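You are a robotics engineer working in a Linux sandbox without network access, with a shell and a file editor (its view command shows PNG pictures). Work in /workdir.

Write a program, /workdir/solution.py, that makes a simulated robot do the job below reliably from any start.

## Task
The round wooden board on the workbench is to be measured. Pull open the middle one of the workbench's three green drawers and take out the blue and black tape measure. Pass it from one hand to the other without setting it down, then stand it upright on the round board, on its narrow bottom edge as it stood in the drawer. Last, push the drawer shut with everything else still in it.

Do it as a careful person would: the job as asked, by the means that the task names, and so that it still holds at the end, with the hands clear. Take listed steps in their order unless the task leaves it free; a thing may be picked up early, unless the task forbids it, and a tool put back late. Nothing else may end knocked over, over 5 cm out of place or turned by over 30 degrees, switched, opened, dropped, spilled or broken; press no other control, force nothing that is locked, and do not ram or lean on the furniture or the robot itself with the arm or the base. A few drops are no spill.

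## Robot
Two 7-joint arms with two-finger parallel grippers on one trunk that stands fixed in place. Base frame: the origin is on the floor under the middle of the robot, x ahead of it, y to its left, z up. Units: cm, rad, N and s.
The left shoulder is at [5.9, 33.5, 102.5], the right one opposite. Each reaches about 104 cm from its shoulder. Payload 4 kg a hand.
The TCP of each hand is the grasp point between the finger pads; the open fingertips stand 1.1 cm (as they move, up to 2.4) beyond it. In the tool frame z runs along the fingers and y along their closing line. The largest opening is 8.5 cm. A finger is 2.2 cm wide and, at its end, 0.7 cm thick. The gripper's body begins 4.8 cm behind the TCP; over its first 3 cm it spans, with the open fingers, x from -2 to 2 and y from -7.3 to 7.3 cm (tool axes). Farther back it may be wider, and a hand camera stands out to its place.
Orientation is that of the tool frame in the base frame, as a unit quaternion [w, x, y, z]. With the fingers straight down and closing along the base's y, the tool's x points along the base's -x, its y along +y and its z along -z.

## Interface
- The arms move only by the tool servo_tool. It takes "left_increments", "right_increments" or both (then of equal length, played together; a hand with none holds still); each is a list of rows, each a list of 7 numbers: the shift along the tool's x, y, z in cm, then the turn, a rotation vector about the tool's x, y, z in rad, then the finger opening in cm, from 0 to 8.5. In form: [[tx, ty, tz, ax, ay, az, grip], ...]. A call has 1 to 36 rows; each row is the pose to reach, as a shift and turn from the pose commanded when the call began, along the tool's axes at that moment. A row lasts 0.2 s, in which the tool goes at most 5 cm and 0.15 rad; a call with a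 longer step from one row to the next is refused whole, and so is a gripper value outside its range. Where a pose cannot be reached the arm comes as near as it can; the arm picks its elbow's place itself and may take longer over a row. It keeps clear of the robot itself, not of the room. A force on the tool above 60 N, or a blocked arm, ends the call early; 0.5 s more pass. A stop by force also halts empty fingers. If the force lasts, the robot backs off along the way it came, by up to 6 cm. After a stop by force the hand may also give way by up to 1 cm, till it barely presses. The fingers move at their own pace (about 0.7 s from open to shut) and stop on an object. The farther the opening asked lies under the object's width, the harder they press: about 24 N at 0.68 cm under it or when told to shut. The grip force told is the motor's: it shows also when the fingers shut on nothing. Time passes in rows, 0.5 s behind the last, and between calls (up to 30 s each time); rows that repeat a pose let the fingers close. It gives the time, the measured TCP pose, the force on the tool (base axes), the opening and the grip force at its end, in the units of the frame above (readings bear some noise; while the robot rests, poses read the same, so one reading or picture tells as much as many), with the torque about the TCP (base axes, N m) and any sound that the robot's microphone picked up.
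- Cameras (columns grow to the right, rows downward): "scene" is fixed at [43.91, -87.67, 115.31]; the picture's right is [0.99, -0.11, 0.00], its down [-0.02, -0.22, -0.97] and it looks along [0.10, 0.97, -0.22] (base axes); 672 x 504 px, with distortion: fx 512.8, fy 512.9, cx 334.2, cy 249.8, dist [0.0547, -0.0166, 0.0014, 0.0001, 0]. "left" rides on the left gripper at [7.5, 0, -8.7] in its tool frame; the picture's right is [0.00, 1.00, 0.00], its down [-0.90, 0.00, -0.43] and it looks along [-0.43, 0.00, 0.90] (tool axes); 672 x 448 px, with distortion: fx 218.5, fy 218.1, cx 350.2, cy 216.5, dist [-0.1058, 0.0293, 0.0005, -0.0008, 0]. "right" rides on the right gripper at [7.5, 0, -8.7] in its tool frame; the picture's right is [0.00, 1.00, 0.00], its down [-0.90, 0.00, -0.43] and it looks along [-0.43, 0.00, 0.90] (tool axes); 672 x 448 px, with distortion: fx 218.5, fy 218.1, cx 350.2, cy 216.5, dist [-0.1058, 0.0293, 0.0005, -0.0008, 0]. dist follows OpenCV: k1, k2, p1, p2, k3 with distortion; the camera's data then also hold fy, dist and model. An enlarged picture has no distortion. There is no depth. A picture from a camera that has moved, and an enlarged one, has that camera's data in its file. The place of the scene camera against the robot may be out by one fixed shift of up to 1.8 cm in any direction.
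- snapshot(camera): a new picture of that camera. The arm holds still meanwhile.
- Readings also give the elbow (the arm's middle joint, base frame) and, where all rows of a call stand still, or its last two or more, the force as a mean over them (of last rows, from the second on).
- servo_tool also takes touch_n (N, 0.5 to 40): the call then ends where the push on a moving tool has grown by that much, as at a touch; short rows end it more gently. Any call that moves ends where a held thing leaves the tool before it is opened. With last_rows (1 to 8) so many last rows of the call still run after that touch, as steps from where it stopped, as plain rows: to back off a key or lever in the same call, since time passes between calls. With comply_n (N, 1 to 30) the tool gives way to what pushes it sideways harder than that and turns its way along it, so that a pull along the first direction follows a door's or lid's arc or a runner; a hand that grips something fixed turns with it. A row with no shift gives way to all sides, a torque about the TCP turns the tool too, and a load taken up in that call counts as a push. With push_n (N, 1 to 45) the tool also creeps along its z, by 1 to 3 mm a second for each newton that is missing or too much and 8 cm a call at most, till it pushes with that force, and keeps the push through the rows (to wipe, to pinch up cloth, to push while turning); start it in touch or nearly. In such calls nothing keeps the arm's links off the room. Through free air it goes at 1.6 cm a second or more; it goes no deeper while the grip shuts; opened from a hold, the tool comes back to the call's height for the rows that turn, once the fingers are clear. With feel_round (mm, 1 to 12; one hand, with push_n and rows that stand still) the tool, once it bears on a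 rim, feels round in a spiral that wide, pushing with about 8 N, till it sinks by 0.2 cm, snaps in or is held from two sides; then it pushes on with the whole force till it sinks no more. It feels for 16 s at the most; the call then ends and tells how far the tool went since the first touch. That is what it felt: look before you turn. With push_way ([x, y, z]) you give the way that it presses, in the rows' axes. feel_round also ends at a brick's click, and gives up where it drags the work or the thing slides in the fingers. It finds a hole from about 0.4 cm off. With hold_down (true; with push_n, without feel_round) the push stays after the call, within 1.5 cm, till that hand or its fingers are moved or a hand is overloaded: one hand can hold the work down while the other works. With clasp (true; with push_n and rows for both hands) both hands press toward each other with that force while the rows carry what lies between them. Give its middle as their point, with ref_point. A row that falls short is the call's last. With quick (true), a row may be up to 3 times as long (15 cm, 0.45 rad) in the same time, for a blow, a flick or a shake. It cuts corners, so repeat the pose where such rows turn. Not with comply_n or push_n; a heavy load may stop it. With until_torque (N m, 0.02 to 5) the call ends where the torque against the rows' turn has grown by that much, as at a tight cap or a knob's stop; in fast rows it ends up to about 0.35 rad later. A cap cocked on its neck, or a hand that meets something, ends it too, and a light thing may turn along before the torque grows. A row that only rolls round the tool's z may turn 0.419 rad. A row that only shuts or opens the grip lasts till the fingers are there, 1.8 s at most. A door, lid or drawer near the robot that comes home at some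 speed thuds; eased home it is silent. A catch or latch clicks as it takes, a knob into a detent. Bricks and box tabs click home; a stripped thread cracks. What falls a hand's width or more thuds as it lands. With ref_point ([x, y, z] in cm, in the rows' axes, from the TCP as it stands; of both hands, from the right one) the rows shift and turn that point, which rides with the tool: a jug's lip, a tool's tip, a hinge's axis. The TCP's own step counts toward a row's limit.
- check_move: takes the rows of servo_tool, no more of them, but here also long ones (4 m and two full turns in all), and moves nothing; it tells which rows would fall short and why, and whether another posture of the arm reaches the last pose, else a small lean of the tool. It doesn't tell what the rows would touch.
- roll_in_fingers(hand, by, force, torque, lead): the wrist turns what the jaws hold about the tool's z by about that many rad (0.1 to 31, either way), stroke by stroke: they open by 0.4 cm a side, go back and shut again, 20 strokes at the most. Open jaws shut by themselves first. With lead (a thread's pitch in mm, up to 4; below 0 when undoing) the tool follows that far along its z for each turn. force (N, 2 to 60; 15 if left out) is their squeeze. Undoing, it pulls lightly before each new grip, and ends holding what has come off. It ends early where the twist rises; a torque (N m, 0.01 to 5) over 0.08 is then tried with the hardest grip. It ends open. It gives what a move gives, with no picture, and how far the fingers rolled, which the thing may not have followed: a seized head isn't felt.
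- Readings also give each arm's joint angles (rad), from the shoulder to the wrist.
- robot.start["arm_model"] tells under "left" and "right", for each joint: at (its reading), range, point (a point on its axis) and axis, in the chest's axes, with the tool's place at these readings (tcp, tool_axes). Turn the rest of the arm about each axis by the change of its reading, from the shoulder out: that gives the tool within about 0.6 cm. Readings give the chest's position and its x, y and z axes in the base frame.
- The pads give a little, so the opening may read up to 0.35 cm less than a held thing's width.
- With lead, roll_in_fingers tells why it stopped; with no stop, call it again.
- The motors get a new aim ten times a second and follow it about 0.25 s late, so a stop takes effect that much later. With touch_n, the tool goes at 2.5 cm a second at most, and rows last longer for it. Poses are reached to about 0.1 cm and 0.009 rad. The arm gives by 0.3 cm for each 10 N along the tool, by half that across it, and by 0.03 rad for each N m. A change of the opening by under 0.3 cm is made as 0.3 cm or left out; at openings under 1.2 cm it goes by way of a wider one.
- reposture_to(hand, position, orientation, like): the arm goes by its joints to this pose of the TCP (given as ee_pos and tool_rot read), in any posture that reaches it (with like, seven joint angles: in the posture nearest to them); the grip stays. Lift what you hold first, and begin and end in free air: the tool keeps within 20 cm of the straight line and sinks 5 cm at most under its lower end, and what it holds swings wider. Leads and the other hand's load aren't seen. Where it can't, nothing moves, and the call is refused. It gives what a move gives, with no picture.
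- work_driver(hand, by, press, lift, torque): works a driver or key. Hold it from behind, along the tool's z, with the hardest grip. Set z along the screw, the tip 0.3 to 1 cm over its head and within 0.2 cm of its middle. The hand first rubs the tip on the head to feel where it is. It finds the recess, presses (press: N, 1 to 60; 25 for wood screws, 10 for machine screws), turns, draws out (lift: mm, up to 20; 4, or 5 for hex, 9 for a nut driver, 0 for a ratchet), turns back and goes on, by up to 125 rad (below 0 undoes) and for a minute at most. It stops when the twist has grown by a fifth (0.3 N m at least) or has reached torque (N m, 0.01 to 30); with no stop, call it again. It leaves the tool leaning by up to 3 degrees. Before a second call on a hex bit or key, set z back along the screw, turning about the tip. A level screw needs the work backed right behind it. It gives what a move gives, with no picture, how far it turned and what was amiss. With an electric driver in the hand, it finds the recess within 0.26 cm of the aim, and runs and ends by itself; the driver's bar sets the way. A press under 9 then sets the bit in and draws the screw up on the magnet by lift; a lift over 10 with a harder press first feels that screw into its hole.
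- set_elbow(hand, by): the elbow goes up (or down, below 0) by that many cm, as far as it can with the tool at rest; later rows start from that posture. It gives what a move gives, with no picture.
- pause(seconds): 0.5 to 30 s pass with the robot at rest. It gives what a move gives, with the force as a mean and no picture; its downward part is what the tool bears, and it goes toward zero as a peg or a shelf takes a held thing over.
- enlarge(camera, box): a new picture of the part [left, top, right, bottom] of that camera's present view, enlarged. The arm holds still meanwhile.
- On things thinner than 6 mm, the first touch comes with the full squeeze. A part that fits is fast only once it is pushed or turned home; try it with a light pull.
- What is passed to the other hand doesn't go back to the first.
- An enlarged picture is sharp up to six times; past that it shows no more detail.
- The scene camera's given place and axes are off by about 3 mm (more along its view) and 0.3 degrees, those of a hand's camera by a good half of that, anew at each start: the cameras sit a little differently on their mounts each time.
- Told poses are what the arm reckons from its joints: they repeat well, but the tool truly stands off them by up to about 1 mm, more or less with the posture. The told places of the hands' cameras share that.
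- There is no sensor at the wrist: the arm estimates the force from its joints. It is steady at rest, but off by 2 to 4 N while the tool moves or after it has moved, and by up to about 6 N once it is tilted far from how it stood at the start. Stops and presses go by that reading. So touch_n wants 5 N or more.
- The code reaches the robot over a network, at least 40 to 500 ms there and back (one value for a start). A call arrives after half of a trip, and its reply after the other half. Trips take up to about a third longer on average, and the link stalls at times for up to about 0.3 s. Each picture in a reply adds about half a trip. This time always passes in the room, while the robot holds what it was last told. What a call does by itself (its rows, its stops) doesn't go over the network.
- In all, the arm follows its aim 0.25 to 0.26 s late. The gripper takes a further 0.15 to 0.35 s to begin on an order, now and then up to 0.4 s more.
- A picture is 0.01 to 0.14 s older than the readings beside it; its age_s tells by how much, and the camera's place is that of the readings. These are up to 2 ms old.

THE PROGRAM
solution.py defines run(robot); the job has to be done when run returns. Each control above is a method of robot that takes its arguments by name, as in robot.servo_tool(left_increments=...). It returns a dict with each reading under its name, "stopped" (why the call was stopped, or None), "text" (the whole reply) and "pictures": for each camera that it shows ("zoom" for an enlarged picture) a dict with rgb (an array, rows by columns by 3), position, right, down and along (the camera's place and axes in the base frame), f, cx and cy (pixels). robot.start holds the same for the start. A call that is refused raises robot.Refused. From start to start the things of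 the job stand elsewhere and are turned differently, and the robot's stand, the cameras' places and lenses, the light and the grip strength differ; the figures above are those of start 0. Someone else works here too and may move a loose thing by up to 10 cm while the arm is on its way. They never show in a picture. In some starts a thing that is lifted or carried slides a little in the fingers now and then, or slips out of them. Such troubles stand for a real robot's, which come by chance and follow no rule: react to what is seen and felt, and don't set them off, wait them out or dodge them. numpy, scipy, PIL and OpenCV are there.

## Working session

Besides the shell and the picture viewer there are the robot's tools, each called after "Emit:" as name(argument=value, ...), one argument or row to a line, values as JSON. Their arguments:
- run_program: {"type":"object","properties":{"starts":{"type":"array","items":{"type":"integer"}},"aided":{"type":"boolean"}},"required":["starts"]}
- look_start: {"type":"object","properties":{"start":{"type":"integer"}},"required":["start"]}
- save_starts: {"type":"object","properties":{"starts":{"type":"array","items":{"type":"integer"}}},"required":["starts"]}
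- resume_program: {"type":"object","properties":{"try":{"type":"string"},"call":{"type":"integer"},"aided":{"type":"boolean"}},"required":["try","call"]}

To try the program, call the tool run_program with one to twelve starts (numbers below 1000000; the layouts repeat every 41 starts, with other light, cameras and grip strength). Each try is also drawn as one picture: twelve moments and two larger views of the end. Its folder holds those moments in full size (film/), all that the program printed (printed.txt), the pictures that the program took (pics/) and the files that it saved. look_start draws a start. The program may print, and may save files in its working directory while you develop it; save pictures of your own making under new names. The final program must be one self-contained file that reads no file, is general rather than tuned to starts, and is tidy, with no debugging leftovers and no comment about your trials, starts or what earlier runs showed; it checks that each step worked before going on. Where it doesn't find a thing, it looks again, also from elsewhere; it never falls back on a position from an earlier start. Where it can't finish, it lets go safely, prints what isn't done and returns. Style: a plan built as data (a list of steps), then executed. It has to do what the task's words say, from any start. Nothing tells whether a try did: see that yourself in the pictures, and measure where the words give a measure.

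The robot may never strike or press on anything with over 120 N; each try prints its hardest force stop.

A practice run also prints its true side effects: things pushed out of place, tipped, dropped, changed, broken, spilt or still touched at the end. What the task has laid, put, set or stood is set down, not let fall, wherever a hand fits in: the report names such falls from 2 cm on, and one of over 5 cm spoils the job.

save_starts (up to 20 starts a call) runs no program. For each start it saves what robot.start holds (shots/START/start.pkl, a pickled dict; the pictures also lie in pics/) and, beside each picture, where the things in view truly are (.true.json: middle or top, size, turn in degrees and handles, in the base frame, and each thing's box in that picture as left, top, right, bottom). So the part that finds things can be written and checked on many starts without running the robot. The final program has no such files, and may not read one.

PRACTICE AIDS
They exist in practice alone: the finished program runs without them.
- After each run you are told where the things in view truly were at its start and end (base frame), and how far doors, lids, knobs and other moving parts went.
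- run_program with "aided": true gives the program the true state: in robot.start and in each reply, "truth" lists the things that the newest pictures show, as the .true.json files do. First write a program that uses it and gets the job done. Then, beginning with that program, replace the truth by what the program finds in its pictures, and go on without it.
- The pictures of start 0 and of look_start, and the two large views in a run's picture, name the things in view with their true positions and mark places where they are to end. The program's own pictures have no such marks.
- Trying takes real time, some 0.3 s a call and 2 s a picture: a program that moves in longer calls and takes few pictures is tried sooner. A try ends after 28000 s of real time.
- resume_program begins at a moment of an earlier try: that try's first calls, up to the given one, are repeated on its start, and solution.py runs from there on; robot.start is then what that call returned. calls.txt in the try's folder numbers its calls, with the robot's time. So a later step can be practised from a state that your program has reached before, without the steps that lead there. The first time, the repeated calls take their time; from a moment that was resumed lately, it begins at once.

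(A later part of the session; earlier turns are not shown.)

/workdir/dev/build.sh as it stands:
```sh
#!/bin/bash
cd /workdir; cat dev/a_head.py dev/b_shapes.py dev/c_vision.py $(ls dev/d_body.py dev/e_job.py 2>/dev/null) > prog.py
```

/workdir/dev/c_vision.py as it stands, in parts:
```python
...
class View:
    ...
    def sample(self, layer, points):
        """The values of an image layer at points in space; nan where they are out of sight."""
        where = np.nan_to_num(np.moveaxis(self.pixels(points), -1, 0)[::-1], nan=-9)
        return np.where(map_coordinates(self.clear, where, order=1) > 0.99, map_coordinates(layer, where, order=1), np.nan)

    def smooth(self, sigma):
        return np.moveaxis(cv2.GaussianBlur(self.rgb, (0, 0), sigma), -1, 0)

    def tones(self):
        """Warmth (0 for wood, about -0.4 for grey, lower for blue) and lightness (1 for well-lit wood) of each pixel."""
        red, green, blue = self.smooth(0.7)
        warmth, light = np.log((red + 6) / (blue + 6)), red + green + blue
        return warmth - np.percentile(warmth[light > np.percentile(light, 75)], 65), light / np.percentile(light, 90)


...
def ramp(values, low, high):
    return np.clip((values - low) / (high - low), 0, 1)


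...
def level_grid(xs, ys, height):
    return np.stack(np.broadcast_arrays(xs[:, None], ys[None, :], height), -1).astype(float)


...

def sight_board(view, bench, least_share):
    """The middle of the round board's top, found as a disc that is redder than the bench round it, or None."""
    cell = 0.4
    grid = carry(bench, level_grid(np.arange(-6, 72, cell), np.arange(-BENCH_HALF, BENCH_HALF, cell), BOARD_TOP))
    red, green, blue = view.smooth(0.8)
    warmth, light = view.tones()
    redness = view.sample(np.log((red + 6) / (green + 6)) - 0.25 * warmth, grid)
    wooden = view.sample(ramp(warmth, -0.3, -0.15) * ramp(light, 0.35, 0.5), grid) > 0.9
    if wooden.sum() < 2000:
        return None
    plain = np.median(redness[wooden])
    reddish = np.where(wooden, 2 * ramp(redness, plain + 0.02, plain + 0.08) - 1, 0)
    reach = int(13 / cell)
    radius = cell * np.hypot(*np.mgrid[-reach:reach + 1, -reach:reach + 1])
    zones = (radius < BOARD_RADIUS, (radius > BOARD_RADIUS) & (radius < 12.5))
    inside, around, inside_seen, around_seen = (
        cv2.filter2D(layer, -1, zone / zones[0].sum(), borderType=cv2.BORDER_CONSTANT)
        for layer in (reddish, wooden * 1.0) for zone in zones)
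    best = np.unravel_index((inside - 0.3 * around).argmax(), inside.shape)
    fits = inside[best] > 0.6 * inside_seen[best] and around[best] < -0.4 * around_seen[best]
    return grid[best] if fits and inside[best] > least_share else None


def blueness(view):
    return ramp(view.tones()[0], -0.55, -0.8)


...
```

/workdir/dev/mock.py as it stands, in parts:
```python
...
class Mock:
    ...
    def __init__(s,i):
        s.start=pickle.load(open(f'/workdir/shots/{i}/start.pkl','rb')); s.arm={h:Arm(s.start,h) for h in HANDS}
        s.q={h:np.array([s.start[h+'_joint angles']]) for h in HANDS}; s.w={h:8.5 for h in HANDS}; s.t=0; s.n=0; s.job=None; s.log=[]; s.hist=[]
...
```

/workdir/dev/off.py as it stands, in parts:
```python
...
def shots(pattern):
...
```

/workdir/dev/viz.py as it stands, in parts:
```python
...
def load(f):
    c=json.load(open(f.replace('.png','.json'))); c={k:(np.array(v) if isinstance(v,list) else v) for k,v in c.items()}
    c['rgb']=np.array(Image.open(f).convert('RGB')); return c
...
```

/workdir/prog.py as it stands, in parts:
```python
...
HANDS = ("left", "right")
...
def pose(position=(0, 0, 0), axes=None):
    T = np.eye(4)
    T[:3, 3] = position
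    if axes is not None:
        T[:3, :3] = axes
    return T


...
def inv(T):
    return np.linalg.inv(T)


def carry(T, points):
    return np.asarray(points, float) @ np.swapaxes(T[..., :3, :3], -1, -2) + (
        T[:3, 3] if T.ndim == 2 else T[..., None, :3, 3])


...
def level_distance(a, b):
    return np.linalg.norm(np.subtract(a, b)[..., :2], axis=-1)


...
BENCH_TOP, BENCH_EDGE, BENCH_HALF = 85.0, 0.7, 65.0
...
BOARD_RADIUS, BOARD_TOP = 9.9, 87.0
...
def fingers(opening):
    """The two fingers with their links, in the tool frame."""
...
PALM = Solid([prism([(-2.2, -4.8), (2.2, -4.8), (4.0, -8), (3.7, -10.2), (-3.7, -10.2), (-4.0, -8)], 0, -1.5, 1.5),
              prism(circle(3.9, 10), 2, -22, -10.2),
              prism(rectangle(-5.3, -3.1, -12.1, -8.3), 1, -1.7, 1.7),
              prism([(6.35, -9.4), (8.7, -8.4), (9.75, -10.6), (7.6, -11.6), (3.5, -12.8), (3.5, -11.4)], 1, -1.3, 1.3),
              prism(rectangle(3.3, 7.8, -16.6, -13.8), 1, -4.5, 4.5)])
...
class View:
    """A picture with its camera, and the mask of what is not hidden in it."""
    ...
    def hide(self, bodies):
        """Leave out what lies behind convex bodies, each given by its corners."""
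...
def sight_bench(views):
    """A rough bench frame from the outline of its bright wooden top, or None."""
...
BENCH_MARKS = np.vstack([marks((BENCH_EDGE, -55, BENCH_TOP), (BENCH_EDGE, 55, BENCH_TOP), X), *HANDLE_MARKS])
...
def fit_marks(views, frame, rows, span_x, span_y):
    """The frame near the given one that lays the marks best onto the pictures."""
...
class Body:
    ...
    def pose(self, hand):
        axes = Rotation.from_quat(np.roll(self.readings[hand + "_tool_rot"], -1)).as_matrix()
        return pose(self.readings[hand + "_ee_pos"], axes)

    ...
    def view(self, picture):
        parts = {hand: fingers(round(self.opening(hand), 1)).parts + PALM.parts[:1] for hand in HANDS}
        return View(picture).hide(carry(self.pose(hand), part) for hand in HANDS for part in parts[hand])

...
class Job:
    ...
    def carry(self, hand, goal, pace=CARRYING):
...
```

View /workdir/m.png

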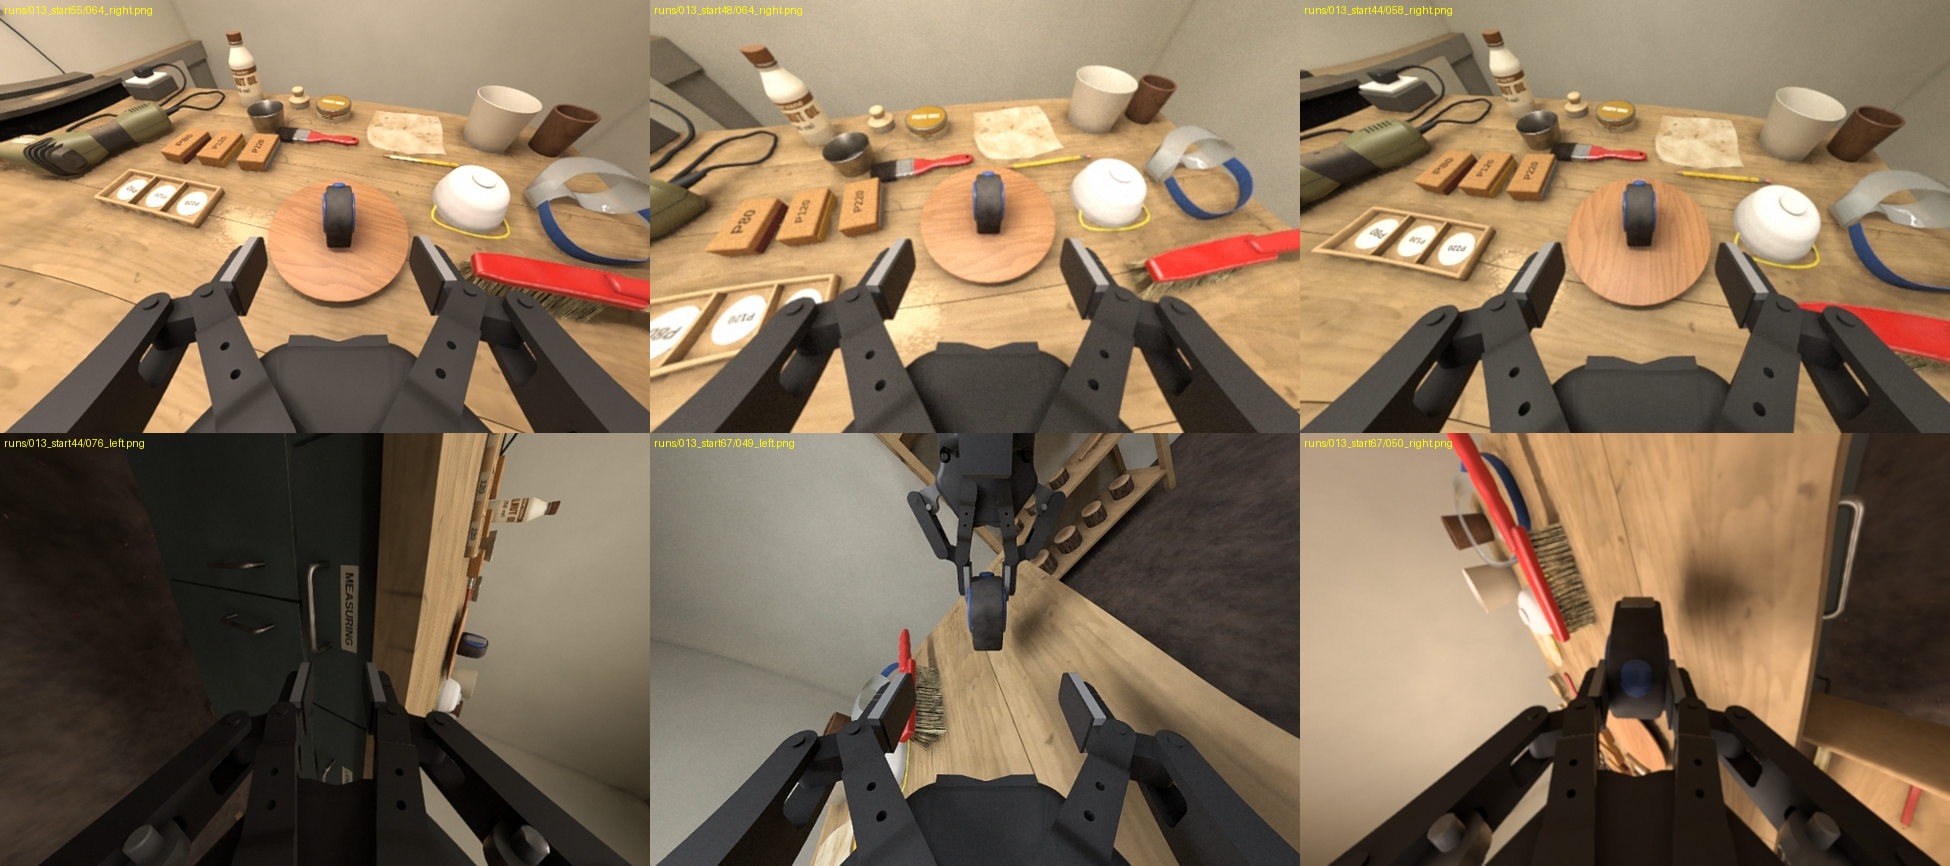

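```bash
cd /workdir && python3 - <<'E'
import re
p='dev/c_vision.py'; s=open(p).read()
s=s.replace('''        return warmth - np.percentile(warmth[light > np.percentile(light, 75)], 65), light / np.percentile(light, 90)
''','''        light /= np.percentile(light, 90)
        return warmth - np.percentile(warmth[light > 0.55], 85) + 0.06, light
''')
a=s.index('def sight_board'); b=s.index('def blueness')
s=s[:a]+'''def sight_board(view, bench, least_share, near=None):
    """The middle of the round board's top, found as a disc that is redder than the bench round it, or None."""
    cell = 0.4
    grid = carry(bench, level_grid(np.arange(-6, 72, cell), np.arange(-BENCH_HALF, BENCH_HALF, cell), BOARD_TOP))
    red, green, _ = view.smooth(0.8)
    warmth, light = view.tones()
    redness = view.sample(np.log((red + 6) / (green + 6)) - 0.25 * warmth, grid)
    wooden = view.sample(ramp(warmth, -0.3, -0.15) * ramp(light, 0.35, 0.5), grid) > 0.9
    if wooden.sum() < 2000:
        return None
    redness -= np.median(redness[wooden])
    reach = int(13 / cell)
    radius = cell * np.hypot(*np.mgrid[-reach:reach + 1, -reach:reach + 1])
    zones = (radius < BOARD_RADIUS, (radius > BOARD_RADIUS) & (radius < 12.5))

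    def shares(layer):
        return [cv2.filter2D(layer, -1, zone / zones[0].sum(), borderType=cv2.BORDER_CONSTANT) for zone in zones]

    inside_seen, around_seen = shares(wooden * 1.0)
    allowed = (inside_seen > least_share) & (True if near is None else level_distance(grid, near) < 16)
    best, middle = 0, None
    for level in (0.02, 0.035, 0.05, 0.07):
        inside, around = shares(np.where(wooden, 2 * ramp(redness, 0.6 * level, 1.4 * level) - 1, 0))
        score = np.where(allowed & (inside > 0.6 * inside_seen) & (around < -0.5 * around_seen), inside - 0.5 * around, 0)
        if score.max() > best:
            best, middle = score.max(), grid.reshape(-1, 3)[score.argmax()]
    return middle


'''+s[b:]
open(p,'w').write(s)
E
bash dev/build.sh; cat > t3.py <<'E'
from dev.off import *
last={}
for s in shots('01[123]*'):
    j=s['job']
    if not (s['step'].startswith('find the round') or s['step'].startswith('stand')): continue
    run=s['name'].split('/')[0]; t=s['true']('board')
    if t: last[run]=np.array(t['centre'])
    t0=time.time(); out=[]
    for sh,near in ((.35,None),(.15,getattr(j,'board',None)),(.04,getattr(j,'board',None))):
        b=sight_board(s['view'],j.bench,sh,near)
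        out.append(None if b is None else (b-last.get(run,0))[:2].round(1))
    print(s['name'],*out,round(time.time()-t0,1))
E
python3 t3.py; python3 t.py | awk '{print}' | cut -c1-130
```

```text
011_start9/054_right [0.7 0.6] [-0.1  0.2] [-0.1  0.2] 0.2
011_start9/056_right [-0.1  0.2] [-0.1  0.2] [-0.1  0.2] 0.2
011_start9/058_right [0.3 0.2] [-0.1  0.2] [-0.1  0.2] 0.2
012_start0/059_right None [0.4 0.4] [0.4 0.4] 0.2
012_start0/061_right None [0.4 0.4] [0.4 0.4] 0.2
012_start0/063_right None [0.4 0.4] [0.4 0.4] 0.2
012_start1/050_right None [0.2 0.1] [0.2 0.1] 0.2
012_start1/053_right None [-0.2  0.1] [-0.2  0.1] 0.2
012_start1/055_right None [-0.2  0.1] [-0.2  0.1] 0.2
012_start13/054_right None [ 0.4 -0.2] [ 0.4 -0.2] 0.2
012_start13/057_right None [ 0.4 -0.2] [ 0.4 -0.2] 0.2
012_start13/059_right None [ 0.4 -0.2] [ 0.4 -0.2] 0.2
013_start44/051_right None [0.9 0.1] [0.9 0.1] 0.2
013_start44/058_right [0.1 0.1] [0.1 0.1] [0.1 0.1] 0.2
013_start48/051_right [2.4 0.9] [0.8 0.5] [0.8 0.5] 0.2
013_start48/053_right None [0.8 0.5] [0.8 0.5] 0.2
013_start48/055_right None [0.4 0.1] [0.4 0.1] 0.2
013_start48/064_right [-0.   0.1] [-0.   0.1] [-0.   0.1] 0.2
013_start55/054_right [ 94.1 -19.6] [ 93.3 -19.3] [ 93.3 -19.3] 0.2
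013_start55/056_right None [ 0.8 -0.2] [ 0.8 -0.2] 0.2
013_start55/064_right [ 0.2 -0.2] [ 0.2 -0.2] [ 0.2 -0.2] 0.2
013_start56/002_left [-0.4 -0. ] [-0.4 -0. ] [-0.4 -0. ] 0.2
013_start56/005_right [-0.8 -0.4] [-0.8 -0.4] [-0.8 -0.4] 0.2
013_start56/007_left [-0.4 -0. ] [-0.4 -0. ] [-0.4 -0. ] 0.2
013_start57/002_left [-0.7  0.2] [-0.7  0.2] [-0.7  0.2] 0.2
013_start57/052_right None [0.5 0.2] [0.5 0.2] 0.2
013_start57/060_right [ 0.1 -0.2] [ 0.1 -0.2] [ 0.1 -0.2] 0.2
013_start60/051_right None [0.6 0.2] [ 0.2 -0.2] 0.2
013_start60/053_right None [ 0.2 -0.2] [ 0.2 -0.2] 0.2
013_start60/055_right None [ 0.2 -0.2] [ 0.2 -0.2] 0.2
013_start67/062_left None [71.5 48.6] [71.5 48.6] 0.2
013_start67/070_left [71.3 48.3] [71.3 48.3] [71.3 48.3] 0.2
0 [-0.48 -0.01  0.5 ] [-0.07  0.02 -0.11] [0.47 0.27 0.55] [-0.4 -1.2] 0.7
1 56.3 2.8 0.1 [0.53 0.34 0.51] [ 72.7 -10.2] 0.7
2 [-0.52 -1.06  0.5 ] [-0.03 -0.11 -0.2 ] [0.6  0.37 0.61] [ 1.4 19.4] 0.7
3 [-0.48 -0.06  0.5 ] [-0.07  0.08 -0.11] [0.49 0.34 0.52] [-0.8  4.5] 0.7
4 [-0.56 -1.01  0.5 ] [-0.27 -0.05 -0.15] [0.52 0.31 0.46] [-0.9 -1. ] 0.6
5 [-0.52 -0.97  0.5 ] [ 0.1  -0.31  0.24] [0.44 0.26 0.48] [-3.1 -2.7] 0.7
6 [-0.52  0.03  0.5 ] [-0.4   0.03  0.01] [0.51 0.22 0.51] [-0.2  0.6] 0.7
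7 51.2 3.0 -0.2 [0.56 0.29 0.62] [95.6  8.7] 0.7
8 [-0.52 -1.06  0.5 ] [-0.43 -0.18 -0.05] [0.61 0.37 0.58] [0.4 0.5] 0.7
9 [-1.48  0.02  0.5 ] [-0.21 -0.15 -0.15] [0.51 0.29 0.5 ] [-3.8 -1.8] 0.7
10 [-0.6  -1.01  0.5 ] [-0.04 -0.24 -0.08] [0.52 0.31 0.54] [-0.3 -1.1] 0.7
11 51.2 12.9 0.0 [0.55 0.35 0.56] [84.4 -2.9] 0.7
12 [-0.52 -0.97  0.5 ] [ 0.15 -0.28  0.01] [0.49 0.33 0.6 ] [-0.5 -2.7] 0.7
13 [-0.56 -1.96  0.5 ] [ 0.23  0.09 -0.06] [0.37 0.38 0.43] [-1.6 -0.5] 0.7
14 [-2.83 -0.89  2.  ] [-0.14 -0.39 -0.21] [0.33 0.56 0.  ] [-0.7  4.3] 0.7
15 [-0.44 -0.06  0.5 ] [-0.07  0.01 -0.06] [0.52 0.45 0.57] [-3.1 -5.5] 0.7
16 51.1 13.1 -0.1 [0.52 0.4  0.59] [91.9  1.2] 0.7
17 [-0.56 -0.93  0.5 ] [-0.35 -0.56 -0.02] [0.39 0.33 0.55] [-0.8  1.8] 0.7
18 [-0.48 -0.06  0.5 ] [ 0.1  -0.14 -0.  ] [0.54 0.37 0.55] [-0.1 -0. ] 0.7
19 [-1.61  0.02  0.5 ] [-0.3   0.15  0.15] [0.48 0.32 0.55] [-1.   0.5] 0.7
20 [-0.52 -1.01  0.5 ] [-0.14  0.42 -0.28] [0.49 0.16 0.53] [-0.3 -1.7] 0.6
21 [-0.52 -0.06  0.5 ] [-0.06  0.04 -0.18] [0.52 0.28 0.57] [-0.6  0.9] 0.7
22 56.1 7.8 0.2 [0.58 0.39 0.53] [82.6 -3.9] 0.7
23 [-0.61 -0.01  0.5 ] [-0.01  0.12  0.03] [0.51 0.26 0.41] [-1.4 -0.9] 0.6
24 [-0.57 -0.01  0.5 ] [-0.19 -0.05 -0.16] [0.46 0.35 0.48] [-1.1 -1.9] 0.6
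25 [-0.57 -0.01  0.5 ] [ 0.01 -0.19 -0.07] [0.5  0.3  0.46] [-0.   1.8] 0.6
26 44.7 34.6 44.8 [0.34 0.26 0.41] [71.4 46.2] 0.7
27 [-0.6  -1.06  0.5 ] [ 0.02  0.1  -0.13] [0.57 0.34 0.65] [ -2.8 -24.6] 0.7
28 [-1.48 -0.07  0.5 ] [-0.13 -0.32 -0.07] [0.6  0.44 0.63] [-2.8 -1.9] 0.6
29 [-0.61 -0.06  0.5 ] [-0.3   0.13  0.  ] [0.55 0.37 0.44] [-0.9  1.8] 0.6
30 [-1.57 -0.02  0.5 ] [-0.3  -0.18 -0.05] [0.52 0.32 0.51] [-3.5 -2.5] 0.6
31 [-0.52 -0.06  0.5 ] [-0.07 -0.01 -0.09] [0.57 0.41 0.55] [-3.3 -2.1] 0.6
32 [-0.6  -1.06  0.5 ] [-0.18 -0.21  0.  ] [0.58 0.43 0.57] [-0.1  1.3] 0.6
33 [-0.61 -0.01  0.5 ] [-0.24  0.07  0.04] [0.53 0.43 0.55] [-0.7 -0.9] 0.6
34 [-0.52 -0.06  0.5 ] [-0.04 -0.17 -0.02] [0.6  0.37 0.59] [-1.   1.6] 0.7
35 51.1 13.0 -0.1 [0.48 0.32 0.53] [86.6 -2.1] 0.6
36 [-0.62 -0.39 -1.  ] [ 0.23  0.02 -0.1 ] [0.46 0.38 0.61] [-2.2 -2.8] 0.6
37 [-0.47 -1.06  0.5 ] [-0.25 -0.11 -0.25] [0.52 0.31 0.47] [-1.3 -1.8] 0.7
38 [-0.57 -0.06  0.5 ] [-0.16  0.05 -0.15] [0.55 0.43 0.58] [-2.6 -3.1] 0.6
39 51.1 13.2 -0.1 [0.55 0.42 0.54] [79.8  2.1] 0.6
40 [-0.57 -0.06  0.5 ] [-0.26  0.08 -0.25] [0.56 0.37 0.57] [-4.3  3.9] 0.6
```

```bash
cd /workdir && cat > t.py <<'E'
import pickle,json,os,time,sys
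from prog import *
np.set_printoptions(precision=2,suppress=True,linewidth=200)
def tp(s,h):
    w,x,y,z=s[h+'_tool_rot']; return pose(s[h+'_ee_pos'],Rotation.from_quat([x,y,z,w]).as_matrix())
for i in (list(map(int,sys.argv[1:])) or range(41)):
    s=pickle.load(open(f'shots/{i}/start.pkl','rb')); t=time.time()
    bl=[carry(tp(s,h),p) for h in HANDS for p in fingers(8.5).parts+PALM.parts[:1]]
    V=[View(s['pictures'][h]).hide(bl) for h in HANDS]; S=View(s['pictures']['scene']).hide(bl)
    B=sight_bench(V+[S])
    if B is None: print(i,None); continue
    B2=fit_marks(V,B,BENCH_MARKS,1.5,18)
    f=f'shots/{i}/pics/000_left.true.json'; c=0
    if os.path.exists(f):
        th=sum([json.load(open(f.replace('left',c)))['things'] for c in ('left','right','scene')],[])
        c=np.array([t for t in th if 'board' in t['name']][0]['centre'])
    bs=[sight_board(v,B2,sh) for sh in (.35,.15) for v in V]
    print(i,*[None if b is None else (b-c)[:2].round(1) for b in bs], '' if np.isscalar(c) else carry(inv(B2),c)[:2].round(0))
E
python3 t.py
```

```text
0 None [-2.  -0.4] [ 19.9 -48.5] [-2.  -0.4] [22. -7.]
1 [72.3 -8.6] [73.9 -9.4] [72.3 -8.6] [73.9 -9.4] 
2 None None [ -0.4 -41. ] None [ 42. -15.]
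3 None None None [-2.4 -0.7] [ 39. -16.]
4 None [-1.7 -0.6] None [-1.7 -0.6] [ 29. -13.]
5 None None [-1.5  0.1] [-2.3 -0.7] [ 29. -14.]
6 None [-3.  -0.6] None [-3.  -0.6] [28. -7.]
7 None None None None 
8 None [-2.4 -0.7] [ 12.7 -39.9] [-2.4 -0.7] [ 30. -16.]
9 None None None None [ 33. -14.]
10 [-2.7  0.1] None [-2.7  0.1] None [ 36. -12.]
11 None [84.8  0.7] [ 90.  -29.3] [85.6 -0.5] 
12 None [-1.7 -0.7] [ 21.1 -46.7] [-1.7 -0.7] [22. -8.]
13 [1.  0.3] [-0.4  0. ] [1.  0.3] [-0.4  0. ] [ 40. -17.]
14 [-10.7 -23.1] None [-10.7 -23.1] None [ 33. -16.]
15 None [-1.1 -1.1] [-1.1  0.5] [-1.1 -1.1] [ 20. -12.]
16 None None None None 
17 None None None [-3.2 -1. ] [ 24. -10.]
18 None None None [-2.9 -1.2] [ 42. -15.]
19 None [-1.8 -0.3] [-3.1  1.3] [-1.8 -0.3] [ 25. -20.]
20 None [-0.7 -0.1] None [-0.7 -0.1] [ 22. -17.]
21 None [-1.8 -0.3] [-1.8  1.3] [-1.8 -0.3] [ 24. -15.]
22 None [84.6 -7.9] None [84.6 -7.9] 
23 None [-2.2 -0.5] None [-2.2 -0.5] [ 29. -13.]
24 None [-1.9 -0.3] None [-1.9 -0.3] [ 30. -10.]
25 None None None [-2.4 -1. ] [ 34. -14.]
26 [70.3 47.9] None [70.3 47.9] [71.2 73.1] 
27 None None None None [ 40. -11.]
28 None [-0.8 -0.7] [-1.2  0.5] [-0.8 -0.7] [ 19. -19.]
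29 None [-2.5 -0.2] None [-2.5 -0.2] [ 37. -18.]
30 [-1.1  0.7] [-2.3 -0.5] [-1.1  0.7] [-2.3 -0.5] [ 25. -11.]
31 None None [  4.6 -42.9] [-2.9 -0.5] [ 37. -13.]
32 [-0.5  2.5] [-0.9 -0.3] [-1.3  0.5] [-0.9 -0.3] [ 32. -15.]
33 None None [  4.1 -39.7] None [ 38. -16.]
34 None None None None [ 37. -15.]
35 None [86.2  0.3] None [86.2  0.3] 
36 None None None None [ 36. -15.]
37 None [-0.1 -1. ] [-1.3  0.6] [-0.1 -1. ] [20. -8.]
38 None [-1.  -1.1] [-1.   0.5] [-1.  -1.1] [ 21. -11.]
39 None [79.   3.3] [78.6  5.3] [79.   3.3] 
40 None [-3.5 -0.9] [  4.7 -38.1] [-2.3 -0.9] [ 37. -18.]
```

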